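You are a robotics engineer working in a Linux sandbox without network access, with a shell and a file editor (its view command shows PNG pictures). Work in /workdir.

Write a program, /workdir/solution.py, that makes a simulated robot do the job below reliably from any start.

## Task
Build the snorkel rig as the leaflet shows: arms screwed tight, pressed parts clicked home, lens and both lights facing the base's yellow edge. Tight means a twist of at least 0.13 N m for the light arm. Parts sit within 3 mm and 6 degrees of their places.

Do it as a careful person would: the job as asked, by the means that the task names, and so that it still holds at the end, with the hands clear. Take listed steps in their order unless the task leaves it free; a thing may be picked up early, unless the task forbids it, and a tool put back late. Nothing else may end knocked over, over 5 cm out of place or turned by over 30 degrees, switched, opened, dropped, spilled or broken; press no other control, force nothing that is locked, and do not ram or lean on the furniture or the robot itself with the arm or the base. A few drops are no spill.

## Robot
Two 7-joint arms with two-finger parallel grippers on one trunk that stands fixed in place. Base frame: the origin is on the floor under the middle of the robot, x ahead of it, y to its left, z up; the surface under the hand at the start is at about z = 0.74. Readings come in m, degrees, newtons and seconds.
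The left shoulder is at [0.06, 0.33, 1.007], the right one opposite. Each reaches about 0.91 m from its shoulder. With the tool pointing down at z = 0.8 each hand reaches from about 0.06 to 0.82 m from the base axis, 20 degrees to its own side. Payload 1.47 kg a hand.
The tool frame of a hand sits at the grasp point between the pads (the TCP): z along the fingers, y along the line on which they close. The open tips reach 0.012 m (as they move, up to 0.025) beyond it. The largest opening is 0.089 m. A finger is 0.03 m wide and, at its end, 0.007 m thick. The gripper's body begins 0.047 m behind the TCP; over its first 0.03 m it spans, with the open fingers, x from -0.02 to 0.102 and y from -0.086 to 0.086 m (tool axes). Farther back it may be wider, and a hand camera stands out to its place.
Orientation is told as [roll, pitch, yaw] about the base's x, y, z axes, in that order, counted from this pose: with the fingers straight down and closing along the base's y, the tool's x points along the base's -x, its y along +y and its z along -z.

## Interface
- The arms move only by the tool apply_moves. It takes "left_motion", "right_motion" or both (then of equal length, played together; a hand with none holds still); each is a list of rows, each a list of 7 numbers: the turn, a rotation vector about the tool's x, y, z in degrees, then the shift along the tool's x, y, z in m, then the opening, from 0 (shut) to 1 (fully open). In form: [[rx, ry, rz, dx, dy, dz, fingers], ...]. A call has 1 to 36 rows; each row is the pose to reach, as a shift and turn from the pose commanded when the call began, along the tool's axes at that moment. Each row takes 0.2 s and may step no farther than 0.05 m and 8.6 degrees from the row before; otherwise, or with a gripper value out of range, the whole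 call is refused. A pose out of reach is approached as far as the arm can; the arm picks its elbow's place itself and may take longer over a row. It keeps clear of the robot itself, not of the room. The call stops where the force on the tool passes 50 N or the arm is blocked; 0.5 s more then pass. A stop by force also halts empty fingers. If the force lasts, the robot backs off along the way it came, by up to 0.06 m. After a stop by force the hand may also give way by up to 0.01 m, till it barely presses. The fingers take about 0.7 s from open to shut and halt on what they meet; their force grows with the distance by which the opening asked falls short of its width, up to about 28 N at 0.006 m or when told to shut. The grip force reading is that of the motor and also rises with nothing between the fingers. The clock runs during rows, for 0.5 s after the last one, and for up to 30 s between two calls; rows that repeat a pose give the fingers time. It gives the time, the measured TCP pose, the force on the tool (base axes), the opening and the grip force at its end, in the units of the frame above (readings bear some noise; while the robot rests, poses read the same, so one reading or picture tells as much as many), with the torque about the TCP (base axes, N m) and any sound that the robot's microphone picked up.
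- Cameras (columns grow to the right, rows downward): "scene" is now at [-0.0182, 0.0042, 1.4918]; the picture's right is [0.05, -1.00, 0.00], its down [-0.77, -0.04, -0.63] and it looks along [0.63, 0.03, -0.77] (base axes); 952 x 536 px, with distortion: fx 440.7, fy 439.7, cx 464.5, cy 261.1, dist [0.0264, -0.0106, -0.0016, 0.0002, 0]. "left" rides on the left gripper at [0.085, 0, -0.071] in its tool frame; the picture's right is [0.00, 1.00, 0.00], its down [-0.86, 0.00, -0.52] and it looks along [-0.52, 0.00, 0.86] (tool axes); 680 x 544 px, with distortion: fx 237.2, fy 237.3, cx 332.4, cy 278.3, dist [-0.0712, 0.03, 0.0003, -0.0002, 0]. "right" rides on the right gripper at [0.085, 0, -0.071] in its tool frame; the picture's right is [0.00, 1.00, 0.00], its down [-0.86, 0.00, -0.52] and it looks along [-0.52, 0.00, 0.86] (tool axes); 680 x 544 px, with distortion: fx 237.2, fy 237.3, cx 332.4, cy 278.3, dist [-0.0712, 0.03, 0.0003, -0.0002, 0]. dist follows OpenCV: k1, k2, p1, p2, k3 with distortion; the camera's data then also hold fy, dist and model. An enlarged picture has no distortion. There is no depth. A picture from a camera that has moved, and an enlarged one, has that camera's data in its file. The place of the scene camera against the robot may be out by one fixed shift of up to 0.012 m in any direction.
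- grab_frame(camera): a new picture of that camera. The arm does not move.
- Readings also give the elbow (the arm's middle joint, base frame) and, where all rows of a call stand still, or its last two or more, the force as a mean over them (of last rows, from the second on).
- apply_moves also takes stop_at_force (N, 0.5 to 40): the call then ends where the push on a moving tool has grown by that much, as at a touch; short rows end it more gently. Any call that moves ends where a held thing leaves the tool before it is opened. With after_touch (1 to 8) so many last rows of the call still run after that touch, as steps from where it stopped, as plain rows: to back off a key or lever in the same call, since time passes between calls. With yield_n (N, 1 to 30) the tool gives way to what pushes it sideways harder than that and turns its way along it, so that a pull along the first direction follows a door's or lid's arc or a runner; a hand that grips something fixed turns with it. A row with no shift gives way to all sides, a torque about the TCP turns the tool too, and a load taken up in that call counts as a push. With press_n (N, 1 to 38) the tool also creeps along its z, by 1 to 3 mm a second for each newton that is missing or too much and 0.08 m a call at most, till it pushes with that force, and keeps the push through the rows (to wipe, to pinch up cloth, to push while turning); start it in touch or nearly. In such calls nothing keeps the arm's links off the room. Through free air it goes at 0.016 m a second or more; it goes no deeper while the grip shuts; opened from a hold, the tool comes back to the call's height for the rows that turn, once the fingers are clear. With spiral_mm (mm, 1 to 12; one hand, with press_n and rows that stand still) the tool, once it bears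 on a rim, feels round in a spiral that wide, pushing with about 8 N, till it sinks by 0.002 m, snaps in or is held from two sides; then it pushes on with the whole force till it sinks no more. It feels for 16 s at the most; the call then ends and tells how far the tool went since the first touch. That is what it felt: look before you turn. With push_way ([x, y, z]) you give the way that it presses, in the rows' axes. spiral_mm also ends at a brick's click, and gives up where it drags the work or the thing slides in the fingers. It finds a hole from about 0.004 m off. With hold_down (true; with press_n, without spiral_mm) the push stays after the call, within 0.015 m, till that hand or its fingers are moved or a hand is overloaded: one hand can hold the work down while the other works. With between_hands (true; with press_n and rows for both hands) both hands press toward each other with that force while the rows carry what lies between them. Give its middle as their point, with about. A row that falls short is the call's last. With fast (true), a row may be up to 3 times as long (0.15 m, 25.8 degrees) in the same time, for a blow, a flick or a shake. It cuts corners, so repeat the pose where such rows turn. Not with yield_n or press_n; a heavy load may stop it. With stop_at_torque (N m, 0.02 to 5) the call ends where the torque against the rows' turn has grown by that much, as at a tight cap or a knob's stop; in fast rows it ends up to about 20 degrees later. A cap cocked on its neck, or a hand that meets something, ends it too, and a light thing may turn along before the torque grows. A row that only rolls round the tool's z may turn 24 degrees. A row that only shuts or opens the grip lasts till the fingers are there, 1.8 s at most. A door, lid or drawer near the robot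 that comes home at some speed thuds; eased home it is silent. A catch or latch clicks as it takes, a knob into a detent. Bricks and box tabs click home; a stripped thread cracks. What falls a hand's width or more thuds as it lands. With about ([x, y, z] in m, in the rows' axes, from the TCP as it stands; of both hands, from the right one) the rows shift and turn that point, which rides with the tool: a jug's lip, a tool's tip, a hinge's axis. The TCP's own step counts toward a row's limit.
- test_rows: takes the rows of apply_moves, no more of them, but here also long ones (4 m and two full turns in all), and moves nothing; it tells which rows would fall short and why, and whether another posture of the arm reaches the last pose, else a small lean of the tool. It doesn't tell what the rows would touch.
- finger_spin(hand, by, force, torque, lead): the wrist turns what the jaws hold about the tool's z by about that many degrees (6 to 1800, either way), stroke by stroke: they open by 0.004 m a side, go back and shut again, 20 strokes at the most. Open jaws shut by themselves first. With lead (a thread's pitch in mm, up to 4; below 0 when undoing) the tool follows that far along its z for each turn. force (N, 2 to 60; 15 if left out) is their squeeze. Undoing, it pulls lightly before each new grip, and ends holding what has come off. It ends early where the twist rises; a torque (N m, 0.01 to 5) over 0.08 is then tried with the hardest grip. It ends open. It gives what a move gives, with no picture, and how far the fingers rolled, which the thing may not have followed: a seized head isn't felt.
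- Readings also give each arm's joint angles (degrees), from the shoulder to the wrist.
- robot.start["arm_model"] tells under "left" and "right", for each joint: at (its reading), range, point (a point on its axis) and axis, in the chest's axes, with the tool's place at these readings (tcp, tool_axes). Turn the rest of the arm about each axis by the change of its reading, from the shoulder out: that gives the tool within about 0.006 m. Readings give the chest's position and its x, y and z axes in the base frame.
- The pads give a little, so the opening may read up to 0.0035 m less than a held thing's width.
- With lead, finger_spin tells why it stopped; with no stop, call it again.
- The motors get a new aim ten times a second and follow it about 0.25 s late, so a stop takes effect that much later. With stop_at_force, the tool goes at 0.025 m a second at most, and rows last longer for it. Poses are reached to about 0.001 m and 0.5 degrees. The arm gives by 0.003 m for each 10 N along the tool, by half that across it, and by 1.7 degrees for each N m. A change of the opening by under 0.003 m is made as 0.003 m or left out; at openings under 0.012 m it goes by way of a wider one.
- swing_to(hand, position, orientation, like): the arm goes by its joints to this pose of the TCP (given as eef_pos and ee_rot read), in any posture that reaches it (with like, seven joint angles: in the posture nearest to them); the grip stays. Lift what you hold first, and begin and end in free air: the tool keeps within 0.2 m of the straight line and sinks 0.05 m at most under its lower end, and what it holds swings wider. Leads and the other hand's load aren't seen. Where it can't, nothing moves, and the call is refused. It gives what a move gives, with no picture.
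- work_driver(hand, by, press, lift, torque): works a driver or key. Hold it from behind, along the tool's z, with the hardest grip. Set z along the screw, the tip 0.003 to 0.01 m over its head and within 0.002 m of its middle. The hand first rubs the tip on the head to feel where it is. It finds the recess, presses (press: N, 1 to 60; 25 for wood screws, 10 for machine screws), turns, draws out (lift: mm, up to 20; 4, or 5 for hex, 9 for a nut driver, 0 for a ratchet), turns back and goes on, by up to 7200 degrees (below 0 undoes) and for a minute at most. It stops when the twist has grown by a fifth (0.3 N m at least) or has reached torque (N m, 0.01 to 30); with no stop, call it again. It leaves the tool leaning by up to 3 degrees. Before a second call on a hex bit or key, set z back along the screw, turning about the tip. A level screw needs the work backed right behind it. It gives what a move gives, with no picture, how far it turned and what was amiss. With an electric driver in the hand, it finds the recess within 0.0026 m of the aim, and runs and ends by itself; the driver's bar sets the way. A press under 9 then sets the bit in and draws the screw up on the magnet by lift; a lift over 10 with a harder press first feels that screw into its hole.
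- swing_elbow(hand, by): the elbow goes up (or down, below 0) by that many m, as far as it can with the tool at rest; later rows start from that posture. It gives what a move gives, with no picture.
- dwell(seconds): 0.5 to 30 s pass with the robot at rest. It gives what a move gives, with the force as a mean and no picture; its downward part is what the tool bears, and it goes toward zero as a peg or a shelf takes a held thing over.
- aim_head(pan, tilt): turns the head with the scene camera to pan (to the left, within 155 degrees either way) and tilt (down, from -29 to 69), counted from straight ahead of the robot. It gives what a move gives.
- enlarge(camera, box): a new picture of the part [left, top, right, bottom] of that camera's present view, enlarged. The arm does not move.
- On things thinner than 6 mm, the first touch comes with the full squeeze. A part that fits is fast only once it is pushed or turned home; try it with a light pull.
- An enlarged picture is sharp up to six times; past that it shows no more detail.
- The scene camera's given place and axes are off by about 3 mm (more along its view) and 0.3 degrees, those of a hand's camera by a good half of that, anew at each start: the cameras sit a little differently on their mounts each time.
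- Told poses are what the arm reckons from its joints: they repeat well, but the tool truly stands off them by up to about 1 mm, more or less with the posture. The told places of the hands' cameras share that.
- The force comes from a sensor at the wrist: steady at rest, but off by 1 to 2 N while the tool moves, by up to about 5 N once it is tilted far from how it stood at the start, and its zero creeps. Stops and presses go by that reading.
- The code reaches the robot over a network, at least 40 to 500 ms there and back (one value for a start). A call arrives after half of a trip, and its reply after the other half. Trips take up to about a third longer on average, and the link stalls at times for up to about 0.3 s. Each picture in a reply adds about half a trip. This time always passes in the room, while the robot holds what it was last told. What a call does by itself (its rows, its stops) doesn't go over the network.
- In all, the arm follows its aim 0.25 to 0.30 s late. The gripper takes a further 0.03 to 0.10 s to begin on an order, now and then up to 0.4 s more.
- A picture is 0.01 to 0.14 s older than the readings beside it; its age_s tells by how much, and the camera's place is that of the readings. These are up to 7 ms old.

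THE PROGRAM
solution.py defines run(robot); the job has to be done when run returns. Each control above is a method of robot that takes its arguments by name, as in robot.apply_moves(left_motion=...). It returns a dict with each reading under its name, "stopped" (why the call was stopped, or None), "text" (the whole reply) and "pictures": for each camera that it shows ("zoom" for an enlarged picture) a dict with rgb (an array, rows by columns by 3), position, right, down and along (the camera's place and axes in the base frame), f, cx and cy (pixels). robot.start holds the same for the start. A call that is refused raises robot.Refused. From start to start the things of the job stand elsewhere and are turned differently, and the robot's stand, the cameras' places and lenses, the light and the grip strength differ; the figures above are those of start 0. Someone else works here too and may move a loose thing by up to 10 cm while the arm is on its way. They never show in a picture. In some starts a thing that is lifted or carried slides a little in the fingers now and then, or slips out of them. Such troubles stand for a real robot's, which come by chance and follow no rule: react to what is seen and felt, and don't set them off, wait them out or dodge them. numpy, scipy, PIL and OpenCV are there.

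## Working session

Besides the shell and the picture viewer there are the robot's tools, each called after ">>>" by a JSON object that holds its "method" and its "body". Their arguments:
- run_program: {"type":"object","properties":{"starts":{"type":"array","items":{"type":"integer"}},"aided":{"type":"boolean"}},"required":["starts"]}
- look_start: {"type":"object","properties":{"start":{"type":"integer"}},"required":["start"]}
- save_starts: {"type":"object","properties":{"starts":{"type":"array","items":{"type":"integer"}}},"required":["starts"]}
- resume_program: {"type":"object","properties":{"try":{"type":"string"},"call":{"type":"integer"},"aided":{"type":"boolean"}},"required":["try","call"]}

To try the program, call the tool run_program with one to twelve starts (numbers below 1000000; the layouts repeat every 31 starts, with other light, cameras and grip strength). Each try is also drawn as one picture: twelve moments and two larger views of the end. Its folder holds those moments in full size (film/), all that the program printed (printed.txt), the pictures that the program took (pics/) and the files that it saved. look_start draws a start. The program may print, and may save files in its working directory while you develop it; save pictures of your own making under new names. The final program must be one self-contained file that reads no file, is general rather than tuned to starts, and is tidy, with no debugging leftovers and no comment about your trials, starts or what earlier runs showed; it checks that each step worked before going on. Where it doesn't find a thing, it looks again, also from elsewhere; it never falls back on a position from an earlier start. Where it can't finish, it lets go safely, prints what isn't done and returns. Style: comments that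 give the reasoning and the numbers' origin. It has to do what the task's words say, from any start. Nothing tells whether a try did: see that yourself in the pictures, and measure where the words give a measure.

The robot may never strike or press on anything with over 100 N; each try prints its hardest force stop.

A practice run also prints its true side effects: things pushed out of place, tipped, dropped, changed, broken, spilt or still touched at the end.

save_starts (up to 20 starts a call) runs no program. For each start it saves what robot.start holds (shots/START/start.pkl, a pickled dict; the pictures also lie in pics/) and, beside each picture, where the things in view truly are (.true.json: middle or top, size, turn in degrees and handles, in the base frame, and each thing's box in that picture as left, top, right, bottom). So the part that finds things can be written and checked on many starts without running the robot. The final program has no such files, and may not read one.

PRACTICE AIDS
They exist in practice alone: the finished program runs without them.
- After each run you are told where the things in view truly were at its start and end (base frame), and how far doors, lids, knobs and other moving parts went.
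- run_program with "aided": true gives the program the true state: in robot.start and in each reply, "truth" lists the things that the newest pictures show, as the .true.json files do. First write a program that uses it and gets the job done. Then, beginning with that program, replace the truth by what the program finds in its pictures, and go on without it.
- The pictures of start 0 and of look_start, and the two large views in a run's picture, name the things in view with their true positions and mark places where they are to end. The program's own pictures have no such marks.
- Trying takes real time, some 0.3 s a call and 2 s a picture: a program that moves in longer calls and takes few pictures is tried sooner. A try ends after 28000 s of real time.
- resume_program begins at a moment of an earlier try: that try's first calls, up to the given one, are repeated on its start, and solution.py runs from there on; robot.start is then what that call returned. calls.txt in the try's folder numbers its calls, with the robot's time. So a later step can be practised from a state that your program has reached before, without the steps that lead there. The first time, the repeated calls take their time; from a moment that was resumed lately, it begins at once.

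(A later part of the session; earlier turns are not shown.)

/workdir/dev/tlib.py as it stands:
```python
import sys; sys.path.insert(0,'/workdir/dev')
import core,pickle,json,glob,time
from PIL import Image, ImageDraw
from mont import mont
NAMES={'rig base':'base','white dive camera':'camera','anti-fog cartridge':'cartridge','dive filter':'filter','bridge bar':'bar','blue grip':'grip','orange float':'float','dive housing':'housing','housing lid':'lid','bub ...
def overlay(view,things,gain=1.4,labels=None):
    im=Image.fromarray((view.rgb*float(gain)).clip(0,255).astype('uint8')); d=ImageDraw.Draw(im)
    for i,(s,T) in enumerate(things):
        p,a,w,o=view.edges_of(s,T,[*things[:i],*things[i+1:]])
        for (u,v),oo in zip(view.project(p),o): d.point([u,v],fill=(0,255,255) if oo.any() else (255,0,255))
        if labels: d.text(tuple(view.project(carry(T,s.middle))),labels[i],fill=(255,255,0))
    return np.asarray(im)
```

>>> {"method": "run_program", "body": {"starts": [198,199,200,201,202,203,204,205,206,207,208,209]}}

```text
start 198: the program ran to its end; ended at 1218 s after 531 calls; force stops 0; side effects: none; picture: runs/041_start198/film.png
truly, at the start (base frame, m): rig base middle [0.491, 0.064, 0.797], turned 9.0 degrees; white dive camera middle [0.728, -0.317, 0.766], turned -131.0 degrees; anti-fog cartridge middle [0.465, -0.357, 0.766], turned -35.0 degrees; dive filter middle [0.549, -0.269, 0.78], turned -106.0 degrees; bridge bar middle [0.694, 0.111, 0.762], turned -91.0 degrees; blue grip middle [0.633, 0.546, 0.782], turned 164.0 degrees; orange float middle [0.447, 0.211, 0.761], turned 12.0 degrees; orange float middle [0.712, 0.418, 0.761], turned -105.0 degrees; blue grip middle [0.558, 0.22, 0.782], turned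 -32.0 degrees; orange float middle [0.577, -0.399, 0.761], turned -93.0 degrees; orange float middle [0.674, -0.135, 0.761], turned -11.0 degrees; dive housing middle [0.445, -0.134, 0.761], turned 38.0 degrees; housing lid middle [0.586, -0.057, 0.753], turned 17.0 degrees; bubble level middle [0.616, -0.333, 0.748], turned 32.0 degrees; light arm middle [0.546, 0.372, 0.809], turned -103.0 degrees; dive light middle [0.615, 0.315, 0.755], turned -179.0 degrees
truly, at the end (base frame, m): rig base middle [0.49, 0.059, 0.797], turned 7.0 degrees; white dive camera middle [0.482, 0.06, 0.781], turned 7.0 degrees; anti-fog cartridge middle [0.523, 0.064, 0.781], turned 7.0 degrees; dive filter middle [0.485, 0.033, 0.788], turned -173.0 degrees; bridge bar middle [0.491, 0.06, 0.844], turned 6.0 degrees; blue grip middle [0.589, 0.072, 0.793], turned 125.0 degrees; orange float middle [0.391, 0.049, 0.881], turned -11.0 degrees; orange float middle [0.589, 0.073, 0.923], turned -144.0 degrees; blue grip middle [0.391, 0.049, 0.793], turned -55.0 degrees; orange float middle [0.39, 0.048, 0.923], turned -26.0 degrees; orange float middle [0.589, 0.073, 0.881], turned 10.0 degrees; dive housing middle [0.491, 0.054, 0.772], turned 7.0 degrees; housing lid middle [0.49, 0.06, 0.8], turned 7.0 degrees; bubble level middle [0.491, 0.06, 0.853], turned 69.0 degrees; light arm middle [0.589, 0.072, 0.901], turned -143.0 degrees; dive light middle [0.391, 0.049, 0.97], turned 6.0 degrees
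The snorkel rig is built.

start 199: the program ran to its end; ended at 484 s after 269 calls; force stops 0; side effects: none; picture: runs/041_start199/film.png
truly, at the start (base frame, m): rig base middle [0.63, -0.092, 0.797], turned -80.0 degrees; white dive camera middle [0.714, -0.44, 0.766], turned -152.0 degrees; anti-fog cartridge middle [0.452, -0.356, 0.766], turned -77.0 degrees; dive filter middle [0.633, -0.35, 0.78], turned -84.0 degrees; bridge bar middle [0.784, -0.045, 0.748], turned 91.0 degrees; blue grip middle [0.512, 0.036, 0.782], turned -11.0 degrees; orange float middle [0.452, 0.393, 0.761], turned -57.0 degrees; orange float middle [0.835, 0.362, 0.761], turned -73.0 degrees; blue grip middle [0.566, 0.123, 0.782], turned -126.0 degrees; orange float middle [0.745, -0.25, 0.761], turned -148.0 degrees; orange float middle [0.461, -0.073, 0.761], turned 169.0 degrees; dive housing middle [0.537, -0.317, 0.761], turned -151.0 degrees; housing lid middle [0.777, -0.358, 0.753], turned -16.0 degrees; bubble level middle [0.505, -0.497, 0.748], turned -28.0 degrees; light arm middle [0.702, 0.296, 0.809], turned -88.0 degrees; dive light middle [0.465, 0.263, 0.755], turned 170.0 degrees
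truly, at the end (base frame, m): rig base middle [0.63, -0.092, 0.797], turned -80.0 degrees; white dive camera middle [0.629, -0.084, 0.781], turned -79.0 degrees; anti-fog cartridge middle [0.637, -0.124, 0.781], turned 100.0 degrees; dive filter middle [0.592, -0.208, 0.748], turned 7.0 degrees; bridge bar middle [0.784, -0.045, 0.748], turned 91.0 degrees; blue grip middle [0.512, 0.036, 0.782], turned -11.0 degrees; orange float middle [0.452, 0.393, 0.761], turned -57.0 degrees; orange float middle [0.835, 0.362, 0.761], turned -73.0 degrees; blue grip middle [0.566, 0.123, 0.782], turned -126.0 degrees; orange float middle [0.745, -0.25, 0.761], turned -148.0 degrees; orange float middle [0.461, -0.073, 0.761], turned 169.0 degrees; dive housing middle [0.624, -0.093, 0.772], turned -80.0 degrees; housing lid middle [0.631, -0.091, 0.8], turned 100.0 degrees; bubble level middle [0.505, -0.497, 0.748], turned -28.0 degrees; light arm middle [0.702, 0.296, 0.809], turned -88.0 degrees; dive light middle [0.465, 0.263, 0.755], turned 170.0 degrees
Stopped: no hand gets at the next part. Not mounted: filter, grip, grip, bar, arm, arm, float, float, float, float, level, light, light

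start 200: the program ran to its end; ended at 1256 s after 531 calls; force stops 0; side effects: none; picture: runs/041_start200/film.png
truly, at the start (base frame, m): rig base middle [0.584, -0.136, 0.797], turned -7.0 degrees; white dive camera middle [0.497, -0.412, 0.766], turned 107.0 degrees; anti-fog cartridge middle [0.397, -0.286, 0.766], turned -71.0 degrees; dive filter middle [0.485, -0.266, 0.78], turned -56.0 degrees; bridge bar middle [0.61, 0.134, 0.762], turned -86.0 degrees; blue grip middle [0.455, 0.262, 0.782], turned -98.0 degrees; orange float middle [0.689, 0.235, 0.761], turned -173.0 degrees; orange float middle [0.852, 0.325, 0.761], turned 76.0 degrees; blue grip middle [0.607, 0.323, 0.782], turned 86.0 degrees; orange float middle [0.57, -0.367, 0.761], turned -177.0 degrees; orange float middle [0.374, -0.188, 0.761], turned 16.0 degrees; dive housing middle [0.409, -0.002, 0.761], turned -173.0 degrees; housing lid middle [0.679, -0.301, 0.753], turned 42.0 degrees; bubble level middle [0.674, -0.382, 0.748], turned -150.0 degrees; light arm middle [0.667, 0.473, 0.809], turned -101.0 degrees; dive light middle [0.426, 0.373, 0.755], turned 103.0 degrees
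truly, at the end (base frame, m): rig base middle [0.583, -0.137, 0.797], turned -7.0 degrees; white dive camera middle [0.576, -0.135, 0.781], turned -7.0 degrees; anti-fog cartridge middle [0.616, -0.141, 0.781], turned -7.0 degrees; dive filter middle [0.572, -0.162, 0.788], turned -7.0 degrees; bridge bar middle [0.583, -0.136, 0.844], turned 173.0 degrees; blue grip middle [0.484, -0.124, 0.793], turned -134.0 degrees; orange float middle [0.484, -0.124, 0.923], turned 150.0 degrees; orange float middle [0.683, -0.149, 0.923], turned 69.0 degrees; blue grip middle [0.683, -0.149, 0.793], turned 45.0 degrees; orange float middle [0.682, -0.149, 0.881], turned -146.0 degrees; orange float middle [0.483, -0.124, 0.881], turned 38.0 degrees; dive housing middle [0.582, -0.143, 0.772], turned -7.0 degrees; housing lid middle [0.583, -0.136, 0.8], turned -7.0 degrees; bubble level middle [0.583, -0.136, 0.853], turned -127.0 degrees; light arm middle [0.682, -0.149, 0.901], turned 161.0 degrees; dive light middle [0.682, -0.149, 0.97], turned -8.0 degrees
The snorkel rig is built.

start 201: the program ran to its end; ended at 1139 s after 559 calls; force stops 0; side effects: none; picture: runs/041_start201/film.png
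truly, at the start (base frame, m): rig base middle [0.574, -0.098, 0.797], turned -92.0 degrees; white dive camera middle [0.652, -0.307, 0.766], turned 83.0 degrees; anti-fog cartridge middle [0.414, -0.42, 0.766], turned -93.0 degrees; dive filter middle [0.635, -0.494, 0.78], turned -72.0 degrees; bridge bar middle [0.739, -0.052, 0.762], turned -86.0 degrees; blue grip middle [0.574, 0.087, 0.782], turned 77.0 degrees; orange float middle [0.475, 0.049, 0.761], turned -149.0 degrees; orange float middle [0.755, 0.128, 0.761], turned 48.0 degrees; blue grip middle [0.419, -0.047, 0.782], turned -92.0 degrees; orange float middle [0.879, -0.433, 0.761], turned -38.0 degrees; orange float middle [0.616, -0.41, 0.761], turned -8.0 degrees; dive housing middle [0.749, -0.524, 0.761], turned 10.0 degrees; housing lid middle [0.52, -0.31, 0.753], turned -119.0 degrees; bubble level middle [0.515, -0.612, 0.748], turned -38.0 degrees; light arm middle [0.723, 0.294, 0.809], turned -91.0 degrees; dive light middle [0.538, 0.246, 0.761], turned 174.0 degrees
truly, at the end (base frame, m): rig base middle [0.585, -0.102, 0.797], turned -99.0 degrees; white dive camera middle [0.587, -0.095, 0.781], turned -99.0 degrees; anti-fog cartridge middle [0.58, -0.135, 0.781], turned 81.0 degrees; dive filter middle [0.561, -0.09, 0.788], turned 81.0 degrees; bridge bar middle [0.586, -0.103, 0.844], turned -100.0 degrees; blue grip middle [0.603, -0.004, 0.793], turned 68.0 degrees; orange float middle [0.603, -0.004, 0.881], turned -158.0 degrees; orange float middle [0.602, -0.004, 0.923], turned 39.0 degrees; blue grip middle [0.57, -0.201, 0.793], turned -132.0 degrees; orange float middle [0.57, -0.202, 0.923], turned -32.0 degrees; orange float middle [0.569, -0.202, 0.881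], turned 27.0 degrees; dive housing middle [0.579, -0.102, 0.772], turned -99.0 degrees; housing lid middle [0.586, -0.103, 0.8], turned -99.0 degrees; bubble level middle [0.586, -0.103, 0.853], turned 13.0 degrees; light arm middle [0.569, -0.201, 0.901], turned 171.0 degrees; dive light middle [0.569, -0.201, 0.97], turned -100.0 degrees
The snorkel rig is built.

start 202: the program ran to its end; ended at 1546 s after 692 calls; force stops 0; side effects: none; picture: runs/041_start202/film.png
truly, at the start (base frame, m): rig base middle [0.494, 0.044, 0.797], turned 128.0 degrees; white dive camera middle [0.732, -0.414, 0.766], turned -178.0 degrees; anti-fog cartridge middle [0.469, -0.343, 0.766], turned -93.0 degrees; dive filter middle [0.573, -0.347, 0.78], turned -86.0 degrees; bridge bar middle [0.768, 0.038, 0.762], turned -81.0 degrees; blue grip middle [0.645, -0.082, 0.782], turned 83.0 degrees; orange float middle [0.559, -0.151, 0.761], turned -171.0 degrees; orange float middle [0.765, 0.21, 0.761], turned 32.0 degrees; blue grip middle [0.48, -0.148, 0.782], turned 178.0 degrees; orange float middle [0.661, -0.249, 0.761], turned -17.0 degrees; orange float middle [0.745, -0.287, 0.761], turned 167.0 degrees; dive housing middle [0.7, -0.556, 0.761], turned -179.0 degrees; housing lid middle [0.511, -0.233, 0.753], turned -13.0 degrees; bubble level middle [0.709, -0.164, 0.748], turned -70.0 degrees; light arm middle [0.654, 0.372, 0.809], turned -70.0 degrees; dive light middle [0.605, 0.37, 0.767], turned -156.0 degrees
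truly, at the end (base frame, m): rig base middle [0.483, 0.042, 0.797], turned 129.0 degrees; white dive camera middle [0.487, 0.035, 0.781], turned 129.0 degrees; anti-fog cartridge middle [0.461, 0.067, 0.781], turned -51.0 degrees; dive filter middle [0.507, 0.052, 0.788], turned 129.0 degrees; bridge bar middle [0.482, 0.041, 0.844], turned 129.0 degrees; blue grip middle [0.545, -0.036, 0.793], turned 93.0 degrees; orange float middle [0.545, -0.036, 0.881], turned -148.0 degrees; orange float middle [0.418, 0.119, 0.881], turned 11.0 degrees; blue grip middle [0.419, 0.119, 0.793], turned -158.0 degrees; orange float middle [0.545, -0.036, 0.923], turned 23.0 degrees; orange float middle [0.419, 0.119, 0.923], turned -139.0 degrees; dive housing middle [0.487, 0.046, 0.772], turned 129.0 degrees; housing lid middle [0.482, 0.041, 0.8], turned 129.0 degrees; bubble level middle [0.482, 0.041, 0.853], turned -45.0 degrees; light arm middle [0.419, 0.119, 0.901], turned -105.0 degrees; dive light middle [0.545, -0.036, 0.97], turned 129.0 degrees
The snorkel rig is built.

start 203: the program ran to its end; ended at 1324 s after 594 calls; force stops 0; side effects: none; picture: runs/041_start203/film.png
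truly, at the start (base frame, m): rig base middle [0.485, -0.009, 0.797], turned -93.0 degrees; white dive camera middle [0.662, -0.435, 0.766], turned -71.0 degrees; anti-fog cartridge middle [0.478, -0.336, 0.766], turned -62.0 degrees; dive filter middle [0.756, -0.345, 0.78], turned -73.0 degrees; bridge bar middle [0.751, 0.038, 0.762], turned -85.0 degrees; blue grip middle [0.765, 0.415, 0.782], turned 111.0 degrees; orange float middle [0.496, 0.182, 0.761], turned 18.0 degrees; orange float middle [0.725, 0.199, 0.761], turned -81.0 degrees; blue grip middle [0.503, 0.47, 0.782], turned 176.0 degrees; orange float middle [0.609, -0.074, 0.761], turned -115.0 degrees; orange float middle [0.726, -0.216, 0.761], turned 101.0 degrees; dive housing middle [0.864, -0.316, 0.761], turned 141.0 degrees; housing lid middle [0.612, -0.21, 0.753], turned -127.0 degrees; bubble level middle [0.528, -0.372, 0.748], turned 17.0 degrees; light arm middle [0.694, 0.378, 0.809], turned -90.0 degrees; dive light middle [0.632, 0.215, 0.755], turned 121.0 degrees
truly, at the end (base frame, m): rig base middle [0.483, -0.009, 0.797], turned -93.0 degrees; white dive camera middle [0.485, -0.002, 0.781], turned -93.0 degrees; dive filter middle [0.458, 0.0, 0.788], turned -93.0 degrees; bridge bar middle [0.484, -0.009, 0.844], turned -93.0 degrees; blue grip middle [0.479, -0.109, 0.793], turned 63.0 degrees; orange float middle [0.488, 0.091, 0.881], turned 29.0 degrees; orange float middle [0.488, 0.091, 0.923], turned -98.0 degrees; blue grip middle [0.489, 0.091, 0.793], turned 128.0 degrees; orange float middle [0.479, -0.109, 0.881], turned -118.0 degrees; orange float middle [0.478, -0.109, 0.923], turned 112.0 degrees; dive housing middle [0.477, -0.009, 0.772], turned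 -93.0 degrees; housing lid middle [0.484, -0.009, 0.8], turned -93.0 degrees; bubble level middle [0.484, -0.009, 0.853], turned 59.0 degrees; light arm middle [0.479, -0.109, 0.901], turned -144.0 degrees; dive light middle [0.479, -0.109, 0.97], turned -93.0 degrees; light arm middle [0.489, 0.091, 0.901], turned -107.0 degrees
The snorkel rig is built.

start 204: the program ran to its end; ended at 1989 s after 804 calls; force stops 0; side effects: none; picture: runs/041_start204/film.png
truly, at the start (base frame, m): rig base middle [0.36, 0.086, 0.797], turned -105.0 degrees; white dive camera middle [0.516, -0.138, 0.766], turned -153.0 degrees; anti-fog cartridge middle [0.489, -0.464, 0.766], turned -41.0 degrees; dive filter middle [0.614, -0.408, 0.78], turned -60.0 degrees; bridge bar middle [0.71, -0.084, 0.762], turned 75.0 degrees; blue grip middle [0.649, 0.153, 0.782], turned -67.0 degrees; orange float middle [0.591, -0.027, 0.761], turned 22.0 degrees; orange float middle [0.779, 0.249, 0.761], turned -84.0 degrees; blue grip middle [0.662, 0.096, 0.782], turned -153.0 degrees; orange float middle [0.719, -0.317, 0.761], turned -60.0 degrees; orange float middle [0.387, -0.376, 0.761], turned -167.0 degrees; dive housing middle [0.376, -0.123, 0.761], turned 92.0 degrees; housing lid middle [0.529, -0.279, 0.753], turned 50.0 degrees; bubble level middle [0.304, -0.155, 0.748], turned -12.0 degrees; light arm middle [0.662, 0.296, 0.809], turned -89.0 degrees; dive light middle [0.535, 0.358, 0.755], turned 96.0 degrees
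truly, at the end (base frame, m): rig base middle [0.375, 0.078, 0.797], turned -113.0 degrees; white dive camera middle [0.379, 0.085, 0.781], turned -113.0 degrees; anti-fog cartridge middle [0.363, 0.047, 0.781], turned 67.0 degrees; dive filter middle [0.355, 0.096, 0.788], turned 67.0 degrees; bridge bar middle [0.376, 0.078, 0.844], turned 67.0 degrees; blue grip middle [0.415, 0.169, 0.793], turned -46.0 degrees; orange float middle [0.54, -0.16, 0.761], turned 4.0 degrees; orange float middle [0.779, 0.249, 0.761], turned -84.0 degrees; blue grip middle [0.337, -0.014, 0.793], turned 168.0 degrees; orange float middle [0.719, -0.317, 0.761], turned -60.0 degrees; orange float middle [0.387, -0.376, 0.761], turned -167.0 degrees; dive housing middle [0.37, 0.08, 0.772], turned -113.0 degrees; housing lid middle [0.376, 0.077, 0.8], turned 67.0 degrees; bubble level middle [0.304, -0.155, 0.748], turned -12.0 degrees; light arm middle [0.336, -0.014, 0.901], turned -158.0 degrees; dive light middle [0.535, 0.358, 0.755], turned 96.0 degrees
Stopped: the base isn't where it was. Not mounted: float, float, float, float, level, light, light

start 205: the program ran to its end; ended at 1239 s after 550 calls; force stops 0; side effects: none; picture: runs/041_start205/film.png
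truly, at the start (base frame, m): rig base middle [0.43, 0.045, 0.797], turned 96.0 degrees; white dive camera middle [0.4, -0.213, 0.766], turned 116.0 degrees; anti-fog cartridge middle [0.391, -0.314, 0.766], turned -79.0 degrees; dive filter middle [0.642, -0.248, 0.78], turned -124.0 degrees; bridge bar middle [0.683, 0.118, 0.762], turned -92.0 degrees; blue grip middle [0.561, 0.043, 0.782], turned -16.0 degrees; orange float middle [0.57, -0.034, 0.761], turned 32.0 degrees; orange float middle [0.811, 0.286, 0.761], turned -25.0 degrees; blue grip middle [0.675, 0.415, 0.782], turned -169.0 degrees; orange float middle [0.792, -0.343, 0.761], turned 136.0 degrees; orange float middle [0.295, -0.18, 0.761], turned -120.0 degrees; dive housing middle [0.503, -0.213, 0.761], turned -104.0 degrees; housing lid middle [0.683, -0.114, 0.753], turned 56.0 degrees; bubble level middle [0.662, -0.38, 0.748], turned 60.0 degrees; light arm middle [0.491, 0.486, 0.809], turned -55.0 degrees; dive light middle [0.631, 0.538, 0.755], turned -165.0 degrees
truly, at the end (base frame, m): rig base middle [0.429, 0.043, 0.797], turned 94.0 degrees; white dive camera middle [0.429, 0.034, 0.781], turned 94.0 degrees; dive filter middle [0.454, 0.037, 0.788], turned -86.0 degrees; bridge bar middle [0.428, 0.043, 0.844], turned -86.0 degrees; blue grip middle [0.435, -0.057, 0.793], turned -27.0 degrees; orange float middle [0.435, -0.057, 0.881], turned 36.0 degrees; orange float middle [0.42, 0.142, 0.923], turned -49.0 degrees; blue grip middle [0.42, 0.142, 0.793], turned 150.0 degrees; orange float middle [0.435, -0.057, 0.923], turned 170.0 degrees; orange float middle [0.419, 0.142, 0.881], turned -86.0 degrees; dive housing middle [0.434, 0.043, 0.772], turned 94.0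 degrees; housing lid middle [0.428, 0.043, 0.8], turned 94.0 degrees; bubble level middle [0.428, 0.043, 0.853], turned 109.0 degrees; light arm middle [0.42, 0.142, 0.901], turned -111.0 degrees; dive light middle [0.42, 0.142, 0.97], turned 95.0 degrees; light arm middle [0.435, -0.057, 0.901], turned -128.0 degrees
The snorkel rig is built.

start 206: the program ran to its end; ended at 1148 s after 567 calls; force stops 0; side effects: none; picture: runs/041_start206/film.png
truly, at the start (base frame, m): rig base middle [0.449, -0.039, 0.797], turned 128.0 degrees; white dive camera middle [0.342, -0.353, 0.766], turned 100.0 degrees; anti-fog cartridge middle [0.506, -0.501, 0.766], turned -85.0 degrees; dive filter middle [0.54, -0.401, 0.78], turned -57.0 degrees; bridge bar middle [0.682, 0.055, 0.748], turned 92.0 degrees; blue grip middle [0.56, 0.135, 0.782], turned -118.0 degrees; orange float middle [0.435, 0.156, 0.761], turned -10.0 degrees; orange float middle [0.783, 0.242, 0.761], turned -91.0 degrees; blue grip middle [0.605, 0.347, 0.782], turned -165.0 degrees; orange float middle [0.547, -0.279, 0.761], turned 70.0 degrees; orange float middle [0.707, -0.483, 0.761], turned -24.0 degrees; dive housing middle [0.444, -0.233, 0.761], turned -129.0 degrees; housing lid middle [0.646, -0.191, 0.753], turned 74.0 degrees; bubble level middle [0.511, -0.6, 0.748], turned 45.0 degrees; light arm middle [0.519, 0.307, 0.809], turned -106.0 degrees; dive light middle [0.722, 0.327, 0.755], turned -53.0 degrees
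truly, at the end (base frame, m): rig base middle [0.448, -0.039, 0.797], turned 128.0 degrees; white dive camera middle [0.452, -0.046, 0.781], turned 128.0 degrees; anti-fog cartridge middle [0.427, -0.013, 0.781], turned 128.0 degrees; dive filter middle [0.473, -0.03, 0.788], turned -52.0 degrees; bridge bar middle [0.448, -0.04, 0.844], turned 128.0 degrees; blue grip middle [0.509, -0.118, 0.793], turned -155.0 degrees; orange float middle [0.385, 0.04, 0.881], turned -16.0 degrees; orange float middle [0.385, 0.039, 0.923], turned -115.0 degrees; blue grip middle [0.386, 0.039, 0.793], turned 158.0 degrees; orange float middle [0.509, -0.118, 0.881], turned 94.0 degrees; orange float middle [0.509, -0.119, 0.923], turned 14.0 degrees; dive housing middle [0.453, -0.036, 0.772], turned 128.0 degrees; housing lid middle [0.447, -0.04, 0.8], turned -52.0 degrees; bubble level middle [0.448, -0.04, 0.853], turned 114.0 degrees; light arm middle [0.386, 0.039, 0.901], turned -157.0 degrees; dive light middle [0.386, 0.039, 0.97], turned 128.0 degrees
The snorkel rig is built.

start 207: the program ran to its end; ended at 1361 s after 676 calls; force stops 0; side effects: none; picture: runs/041_start207/film.png
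truly, at the start (base frame, m): rig base middle [0.456, -0.204, 0.797], turned -179.0 degrees; white dive camera middle [0.465, -0.552, 0.766], turned -85.0 degrees; anti-fog cartridge middle [0.434, -0.495, 0.766], turned -104.0 degrees; dive filter middle [0.482, -0.415, 0.78], turned -106.0 degrees; bridge bar middle [0.718, -0.097, 0.756], turned 96.0 degrees; blue grip middle [0.446, 0.138, 0.782], turned -91.0 degrees; orange float middle [0.495, -0.1, 0.761], turned 149.0 degrees; orange float middle [0.453, 0.029, 0.761], turned -152.0 degrees; blue grip middle [0.605, 0.131, 0.782], turned 53.0 degrees; orange float middle [0.638, -0.196, 0.761], turned 142.0 degrees; orange float middle [0.62, -0.626, 0.761], turned 169.0 degrees; dive housing middle [0.643, -0.321, 0.761], turned -23.0 degrees; housing lid middle [0.709, -0.45, 0.753], turned -165.0 degrees; bubble level middle [0.483, -0.298, 0.748], turned 173.0 degrees; light arm middle [0.526, 0.357, 0.809], turned -78.0 degrees; dive light middle [0.415, 0.354, 0.767], turned -155.0 degrees
truly, at the end (base frame, m): rig base middle [0.456, -0.204, 0.797], turned -180.0 degrees; white dive camera middle [0.464, -0.205, 0.781], turned -180.0 degrees; anti-fog cartridge middle [0.423, -0.205, 0.781], turned 0.0 degrees; dive filter middle [0.464, -0.179, 0.788], turned -180.0 degrees; bridge bar middle [0.456, -0.204, 0.844], turned -180.0 degrees; blue grip middle [0.356, -0.205, 0.793], turned -127.0 degrees; orange float middle [0.356, -0.206, 0.881], turned 119.0 degrees; orange float middle [0.556, -0.204, 0.923], turned 179.0 degrees; blue grip middle [0.556, -0.205, 0.793], turned 26.0 degrees; orange float middle [0.556, -0.204, 0.881], turned 172.0 degrees; orange float middle [0.356,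 -0.205, 0.923], turned -131.0 degrees; dive housing middle [0.456, -0.198, 0.772], turned -180.0 degrees; housing lid middle [0.456, -0.205, 0.8], turned -180.0 degrees; bubble level middle [0.456, -0.204, 0.853], turned -127.0 degrees; light arm middle [0.356, -0.205, 0.901], turned -153.0 degrees; dive light middle [0.356, -0.205, 0.97], turned 180.0 degrees
The snorkel rig is built.

start 208: the program ran to its end; ended at 998 s after 473 calls; force stops 0; side effects: none; picture: runs/041_start208/film.png
truly, at the start (base frame, m): rig base middle [0.398, -0.074, 0.797], turned -154.0 degrees; white dive camera middle [0.585, -0.162, 0.766], turned 165.0 degrees; anti-fog cartridge middle [0.494, -0.35, 0.766], turned -92.0 degrees; dive filter middle [0.605, -0.259, 0.78], turned -74.0 degrees; bridge bar middle [0.714, 0.028, 0.762], turned -95.0 degrees; blue grip middle [0.674, 0.284, 0.782], turned -7.0 degrees; orange float middle [0.677, 0.203, 0.761], turned -131.0 degrees; orange float middle [0.836, 0.226, 0.761], turned 79.0 degrees; blue grip middle [0.641, -0.108, 0.782], turned -180.0 degrees; orange float middle [0.723, -0.188, 0.761], turned 11.0 degrees; orange float middle [0.35, -0.236, 0.761], turned -165.0 degrees; dive housing middle [0.575, -0.016, 0.761], turned 93.0 degrees; housing lid middle [0.595, -0.465, 0.753], turned 126.0 degrees; bubble level middle [0.779, -0.347, 0.748], turned -136.0 degrees; light arm middle [0.564, 0.461, 0.809], turned -80.0 degrees; dive light middle [0.56, 0.252, 0.755], turned -157.0 degrees
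truly, at the end (base frame, m): rig base middle [0.395, -0.073, 0.797], turned -155.0 degrees; white dive camera middle [0.402, -0.07, 0.781], turned -155.0 degrees; anti-fog cartridge middle [0.365, -0.088, 0.781], turned 25.0 degrees; dive filter middle [0.391, -0.047, 0.788], turned 25.0 degrees; bridge bar middle [0.395, -0.074, 0.844], turned 25.0 degrees; blue grip middle [0.305, -0.116, 0.793], turned -73.0 degrees; orange float middle [0.486, -0.032, 0.923], turned -152.0 degrees; orange float middle [0.305, -0.117, 0.923], turned 29.0 degrees; blue grip middle [0.486, -0.032, 0.793], turned -154.0 degrees; orange float middle [0.304, -0.116, 0.881], turned 36.0 degrees; orange float middle [0.486, -0.032, 0.881], turned -130.0 degrees; dive housing middle [0.392, -0.068, 0.772], turned -155.0 degrees; housing lid middle [0.395, -0.074, 0.8], turned -155.0 degrees; bubble level middle [0.395, -0.074, 0.853], turned -50.0 degrees; light arm middle [0.305, -0.116, 0.901], turned -178.0 degrees; dive light middle [0.486, -0.032, 0.97], turned -155.0 degrees
The snorkel rig is built.

start 209: the program ran to its end; ended at 1007 s after 501 calls; force stops 0; side effects: none; picture: runs/041_start209/film.png
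truly, at the start (base frame, m): rig base middle [0.562, 0.011, 0.797], turned -92.0 degrees; white dive camera middle [0.427, -0.267, 0.766], turned 109.0 degrees; anti-fog cartridge middle [0.461, -0.422, 0.766], turned -62.0 degrees; dive filter middle [0.562, -0.33, 0.78], turned -105.0 degrees; bridge bar middle [0.697, 0.022, 0.762], turned 95.0 degrees; blue grip middle [0.423, 0.503, 0.782], turned -41.0 degrees; orange float middle [0.529, 0.256, 0.761], turned 89.0 degrees; orange float middle [0.35, 0.229, 0.761], turned -166.0 degrees; blue grip middle [0.747, 0.329, 0.782], turned -13.0 degrees; orange float middle [0.494, -0.182, 0.761], turned 11.0 degrees; orange float middle [0.765, -0.305, 0.761], turned -14.0 degrees; dive housing middle [0.44, 0.115, 0.761], turned 15.0 degrees; housing lid middle [0.414, 0.022, 0.753], turned -159.0 degrees; bubble level middle [0.668, -0.207, 0.748], turned 129.0 degrees; light arm middle [0.638, 0.41, 0.809], turned -90.0 degrees; dive light middle [0.424, 0.364, 0.755], turned 67.0 degrees
truly, at the end (base frame, m): rig base middle [0.562, 0.011, 0.797], turned -91.0 degrees; white dive camera middle [0.563, 0.019, 0.781], turned -91.0 degrees; anti-fog cartridge middle [0.563, -0.022, 0.781], turned 89.0 degrees; dive filter middle [0.537, 0.02, 0.788], turned -91.0 degrees; bridge bar middle [0.563, 0.011, 0.844], turned 88.0 degrees; blue grip middle [0.561, -0.089, 0.793], turned -119.0 degrees; orange float middle [0.566, 0.11, 0.881], turned 88.0 degrees; orange float middle [0.565, 0.111, 0.923], turned -167.0 degrees; blue grip middle [0.566, 0.111, 0.793], turned -29.0 degrees; orange float middle [0.561, -0.089, 0.881], turned 24.0 degrees; orange float middle [0.561, -0.089, 0.923], turned 15.0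 degrees; dive housing middle [0.557, 0.011, 0.772], turned -91.0 degrees; housing lid middle [0.563, 0.011, 0.8], turned -91.0 degrees; bubble level middle [0.563, 0.011, 0.853], turned 143.0 degrees; light arm middle [0.561, -0.089, 0.901], turned -168.0 degrees; dive light middle [0.561, -0.089, 0.97], turned -92.0 degrees
The snorkel rig is built.
```

```bash
cd /workdir; ls runs/041_start204 runs/041_start204/pics | head -20; ls runs/041_start204/pics | wc -l; wc -l runs/041_start204/calls.txt; sed -n 1,5p runs/041_start204/calls.txt | cut -c1-250; awk '{print}' runs/041_start204/calls.txt | grep -n "spin" | cut -c1-260
```

```text
runs/041_start204:
calls.txt
film
film.png
pics
printed.txt
solution.py

runs/041_start204/pics:
000_left.json
000_left.png
000_right.json
000_right.png
000_scene.json
000_scene.png
001_zoom.json
001_zoom.png
002_zoom.json
002_zoom.png
007_zoom.json
530
804 runs/041_start204/calls.txt
1 0.3 s enlarge
2 0.9 s enlarge
3 5.3 s apply_moves
4 10.5 s swing_to
5 10.9 s enlarge
287:287 716.5 s finger_spin
310:310 822.7 s finger_spin
311:311 878.8 s finger_spin
```

View /workdir/runs/041_start204/film.png

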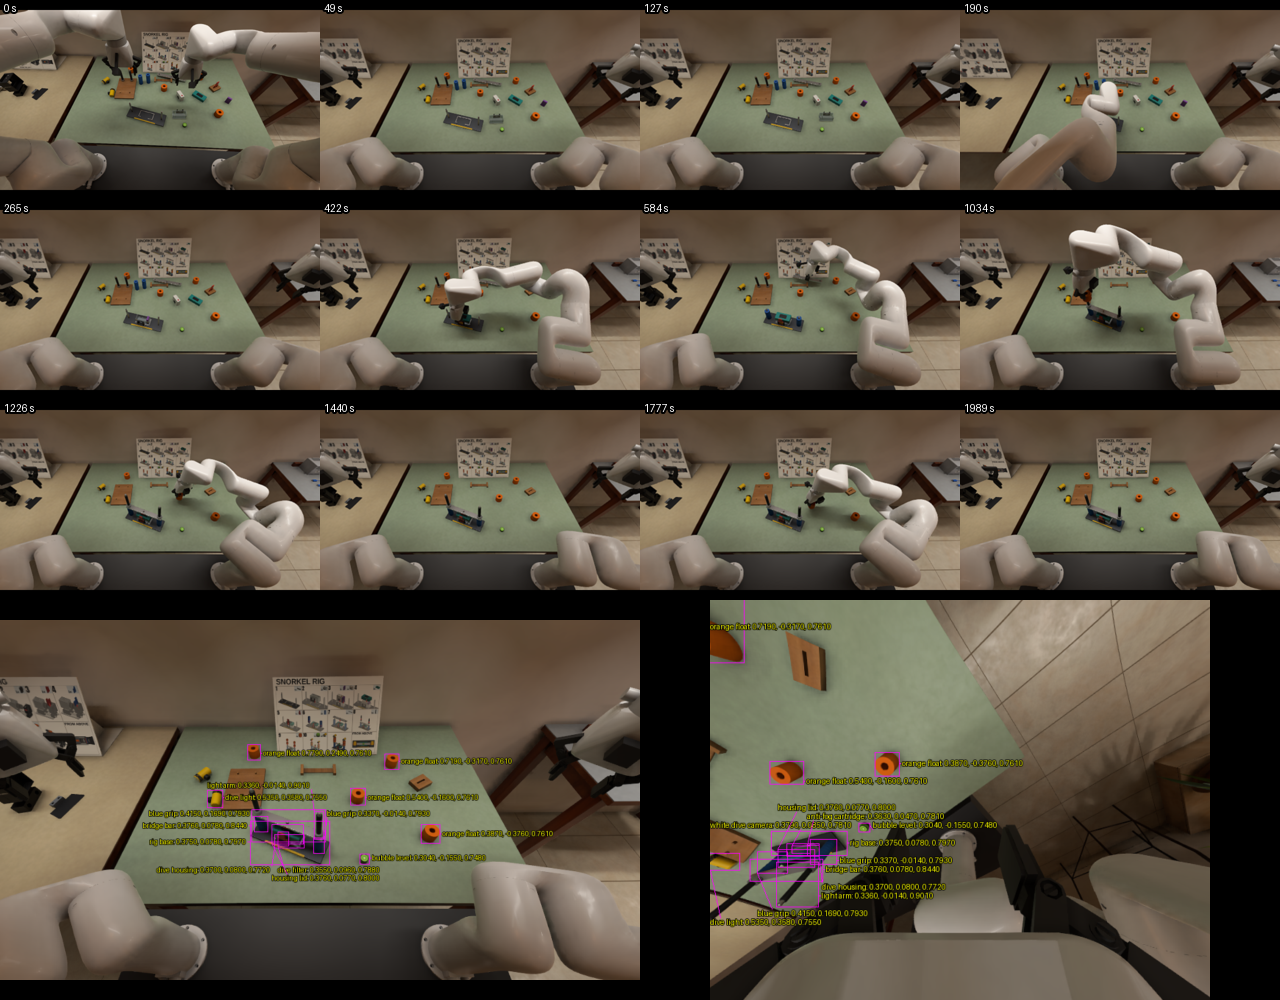

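```bash
cd /workdir && sed -n 300,420p runs/041_start204/calls.txt | awk '{printf "%s:%s:%s  ", $1,$2,substr($4,1,5)} END{print ""}'; ls runs/041_start204/pics | grep png | awk -F_ '$1>=305 && $1<=420' | tr '\n' ' '; cat dev/x_resume.py; sed -n 1,60p dev/cases.py
```

```text
300:741.7:apply  301:743.3:apply  302:745.9:apply  303:746.9:test_  304:750.9:apply  305:751.3:enlar  306:751.9:enlar  307:752.6:enlar  308:758.7:apply  309:761.0:apply  310:822.7:finge  311:878.8:finge  312:880.1:apply  313:882.1:apply  314:882.5:enlar  315:887.6:apply  316:889.0:apply  317:889.5:enlar  318:890.7:enlar  319:891.4:enlar  320:892.0:enlar  321:892.7:enlar  322:909.3:apply  323:909.8:test_  324:913.7:apply  325:914.2:enlar  326:915.8:apply  327:918.8:apply  328:919.2:enlar  329:920.9:apply  330:923.0:apply  331:925.6:apply  332:926.6:test_  333:929.8:apply  334:931.2:apply  335:931.6:enlar  336:932.3:enlar  337:932.9:enlar  338:942.0:test_  339:945.0:apply  340:945.4:enlar  341:947.2:apply  342:949.2:apply  343:951.7:apply  344:953.3:apply  345:954.7:apply  346:956.7:apply  347:957.1:enlar  348:960.8:apply  349:961.2:enlar  350:962.6:enlar  351:963.3:enlar  352:963.9:enlar  353:964.6:enlar  354:977.0:apply  355:977.9:test_  356:982.3:apply  357:983.7:apply  358:984.1:enlar  359:989.4:apply  360:990.7:apply  361:992.3:apply  362:992.8:test_  363:998.0:apply  364:998.4:enlar  365:1004.8:apply  366:1005.3:test_  367:1009.0:apply  368:1009.5:enlar  369:1011.2:apply  370:1014.1:apply  371:1014.6:enlar  372:1016.2:apply  373:1018.1:apply  374:1020.7:apply  375:1021.4:test_  376:1024.3:apply  377:1024.7:enlar  378:1025.4:enlar  379:1026.0:enlar  380:1034.1:test_  381:1037.3:apply  382:1037.7:enlar  383:1039.5:apply  384:1041.4:apply  385:1044.0:apply  386:1045.3:apply  387:1046.7:apply  388:1048.7:apply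  389:1049.1:enlar  390:1052.8:apply  391:1053.3:enlar  392:1054.5:enlar  393:1055.1:enlar  394:1055.8:enlar  395:1056.4:enlar  396:1069.8:apply  397:1070.3:test_  398:1073.6:apply  399:1074.1:enlar  400:1078.1:apply  401:1078.8:test_  402:1084.5:apply  403:1085.9:apply  404:1086.3:enlar  405:1096.6:apply  406:1098.0:apply  407:1099.6:apply  408:1100.0:test_  409:1103.4:apply  410:1103.8:enlar  411:1105.7:apply  412:1108.7:apply  413:1109.1:enlar  414:1110.8:apply  415:1112.9:apply  416:1115.5:apply  417:1116.1:test_  418:1119.2:apply  419:1119.6:enlar  420:1120.3:enlar  
305_zoom.png 307_zoom.png 308_zoom.png 313_zoom.png 316_zoom.png 322_zoom.png 323_zoom.png 324_zoom.png 331_zoom.png 333_zoom.png 337_zoom.png 340_zoom.png 346_zoom.png 347_zoom.png 348_zoom.png 358_zoom.png 361_zoom.png 362_zoom.png 363_zoom.png 364_zoom.png 365_zoom.png 369_zoom.png 372_zoom.png 380_zoom.png 381_zoom.png 382_zoom.png 385_zoom.png 392_zoom.png 394_zoom.png 395_zoom.png 396_zoom.png 397_zoom.png 398_zoom.png 404_zoom.png 410_zoom.png 414_zoom.png 417_zoom.png # dev only: takes up a resumed try from the bench of a saved case, with the first DONE seats filled; ends after seat STOP
_seats0=leaflet_seats; _SE=[]; ATTEMPTS=4
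def leaflet_seats():
    _SE[:]=_seats0(); return _SE[DONE:STOP]
def _set_up(s):
    b=s.bench
    for h in s.hands:
        h.fingers=.5; h.set_opening(WIDEST); h.camera.calibrate(); h.move(shifted(h.aim,UP*max(0.0,1.05-h.aim[2,3]))); h.swing_home()
    s.robot.aim_head(pan=0,tilt=52)
    s.head=Camera(s.robot,"scene",s.robot.grab_frame(camera="scene")["pictures"]["scene"])
    b.rim=np.array(RIM,np.float32)
    for t,(l,st) in zip(b.things,THINGS): t.loose,t.seat=[None if x is None else np.array(x) for x in (l,st)]
    for seat in _SE[:DONE]: seat.thing=min((t for t in b.all(seat.kind.name) if t.seat is not None),key=lambda t:distance(t.seat,seat.place))
    base=b.base; view=s.head.look(carry(base.pose,base.kind.rough.hull),0.03)
    shifts=level_grid(*[(-24*MM,25*MM)]*2,6*MM,0).reshape(-1,3)
    T,met=best_fit([view],[base.body,*b.riders(base,base.pose)],shifts,stiffness(0.2,8),5*MM,[]); say('head',met)
    s.head.whole.place(base.pose@inverse(T)@view.pose)
Builder.set_up=_set_up; Builder.stage=Builder.draw_near=lambda *a:None
class _Resumed:
    def __init__(s,r):
        s._r=r; s.n=0; s.t0=_tm.time(); s.start=dict(r.start); s.start['pictures']={c:r.grab_frame(camera=c)['pictures'][c] for c in('left','right','scene')}
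    def __getattr__(s,k):
        s.n+=1
        if s.n>MOST_CALLS or _tm.time()-s.t0>MOST_SECONDS: say('CAP'); raise SystemExit
        return getattr(s._r,k)
_run1=run
def run(robot):
    try: _run1(_Resumed(robot))
    except SystemExit: print('capped')
exec(open('/workdir/dev/tlib.py').read()); exec(core.source('40'))
np.set_printoptions(suppress=True,linewidth=200,precision=2)
def load_view(d,hand=None):
    P=d['pose']; v=View(dict(rgb=cv2.imdecode(d['png'],1),position=P[:3,3],right=P[:3,0],down=P[:3,1],along=P[:3,2],f=d['f'],cx=d['c'][0],cy=d['c'][1]))
    if hand: v.blockers=[(finger_shape(round(hand['opening']/MM)),hand['aim'])]
    return v
def load_case(f):
    c=pickle.load(open(f,'rb')); c['views']=[load_view(v,c['hand']) for v in c['views']]; b=Bench(); b.rim=c['rim']
    for t,(n,l,s) in zip(b.things,c['things']): t.loose,t.seat=l,s
    c['bench']=b; return c
def truth_of(c,name,near):
    ts=[t for t in c['truth'] if NAMES.get(t['name'])==name]
    t=min(ts,key=lambda t:np.linalg.norm(np.array(t['centre'])-near)) if ts else None
    return t if t and np.linalg.norm(np.array(t['centre'])-near)<.03 else None
```

```bash
cd /workdir && cat runs/041_start204/pics/305_zoom.json; echo; python3 - <<'E'
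import glob,json,cv2,numpy as np
calls=[l.split() for l in open('runs/041_start204/calls.txt')]
en=[int(c[0]) for c in calls if c[3]=='enlarge']
zs=sorted(glob.glob('runs/041_start204/pics/*_zoom.png'),key=lambda f:int(f.split('/')[-1].split('_')[0]))
print(len(en),len(zs))
m=dict(zip(en,zs)); sel=[c for c in en if 305<=c<=364]
print([(c,m[c].split('/')[-1]) for c in sel])
ims=[]
for c in sel[:20]:
    im=cv2.resize(cv2.imread(m[c]),(380,280)); cv2.putText(im,str(c),(5,22),0,.8,(0,255,255),2); ims.append(im)
while len(ims)%5: ims.append(ims[0]*0)
cv2.imwrite('pics/m.png',np.vstack([np.hstack(ims[i:i+5]) for i in range(0,len(ims),5)]))
E
```

```text
{"position": [0.3767, 0.1391, 0.9998], "right": [0.9659, -0.2591, 0.0083], "down": [-0.2448, -0.9008, 0.3587], "along": [-0.0855, -0.3485, -0.9334], "f": 305.9, "cx": 339.6, "cy": 346.5, "age_s": 0.026}
261 261
[(305, '346_zoom.png'), (306, '347_zoom.png'), (307, '348_zoom.png'), (314, '358_zoom.png'), (317, '361_zoom.png'), (318, '362_zoom.png'), (319, '363_zoom.png'), (320, '364_zoom.png'), (321, '365_zoom.png'), (325, '369_zoom.png'), (328, '372_zoom.png'), (335, '380_zoom.png'), (336, '381_zoom.png'), (337, '382_zoom.png'), (340, '385_zoom.png'), (347, '392_zoom.png'), (349, '394_zoom.png'), (350, '395_zoom.png'), (351, '396_zoom.png'), (352, '397_zoom.png'), (353, '398_zoom.png'), (358, '404_zoom.png'), (364, '410_zoom.png')]
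```

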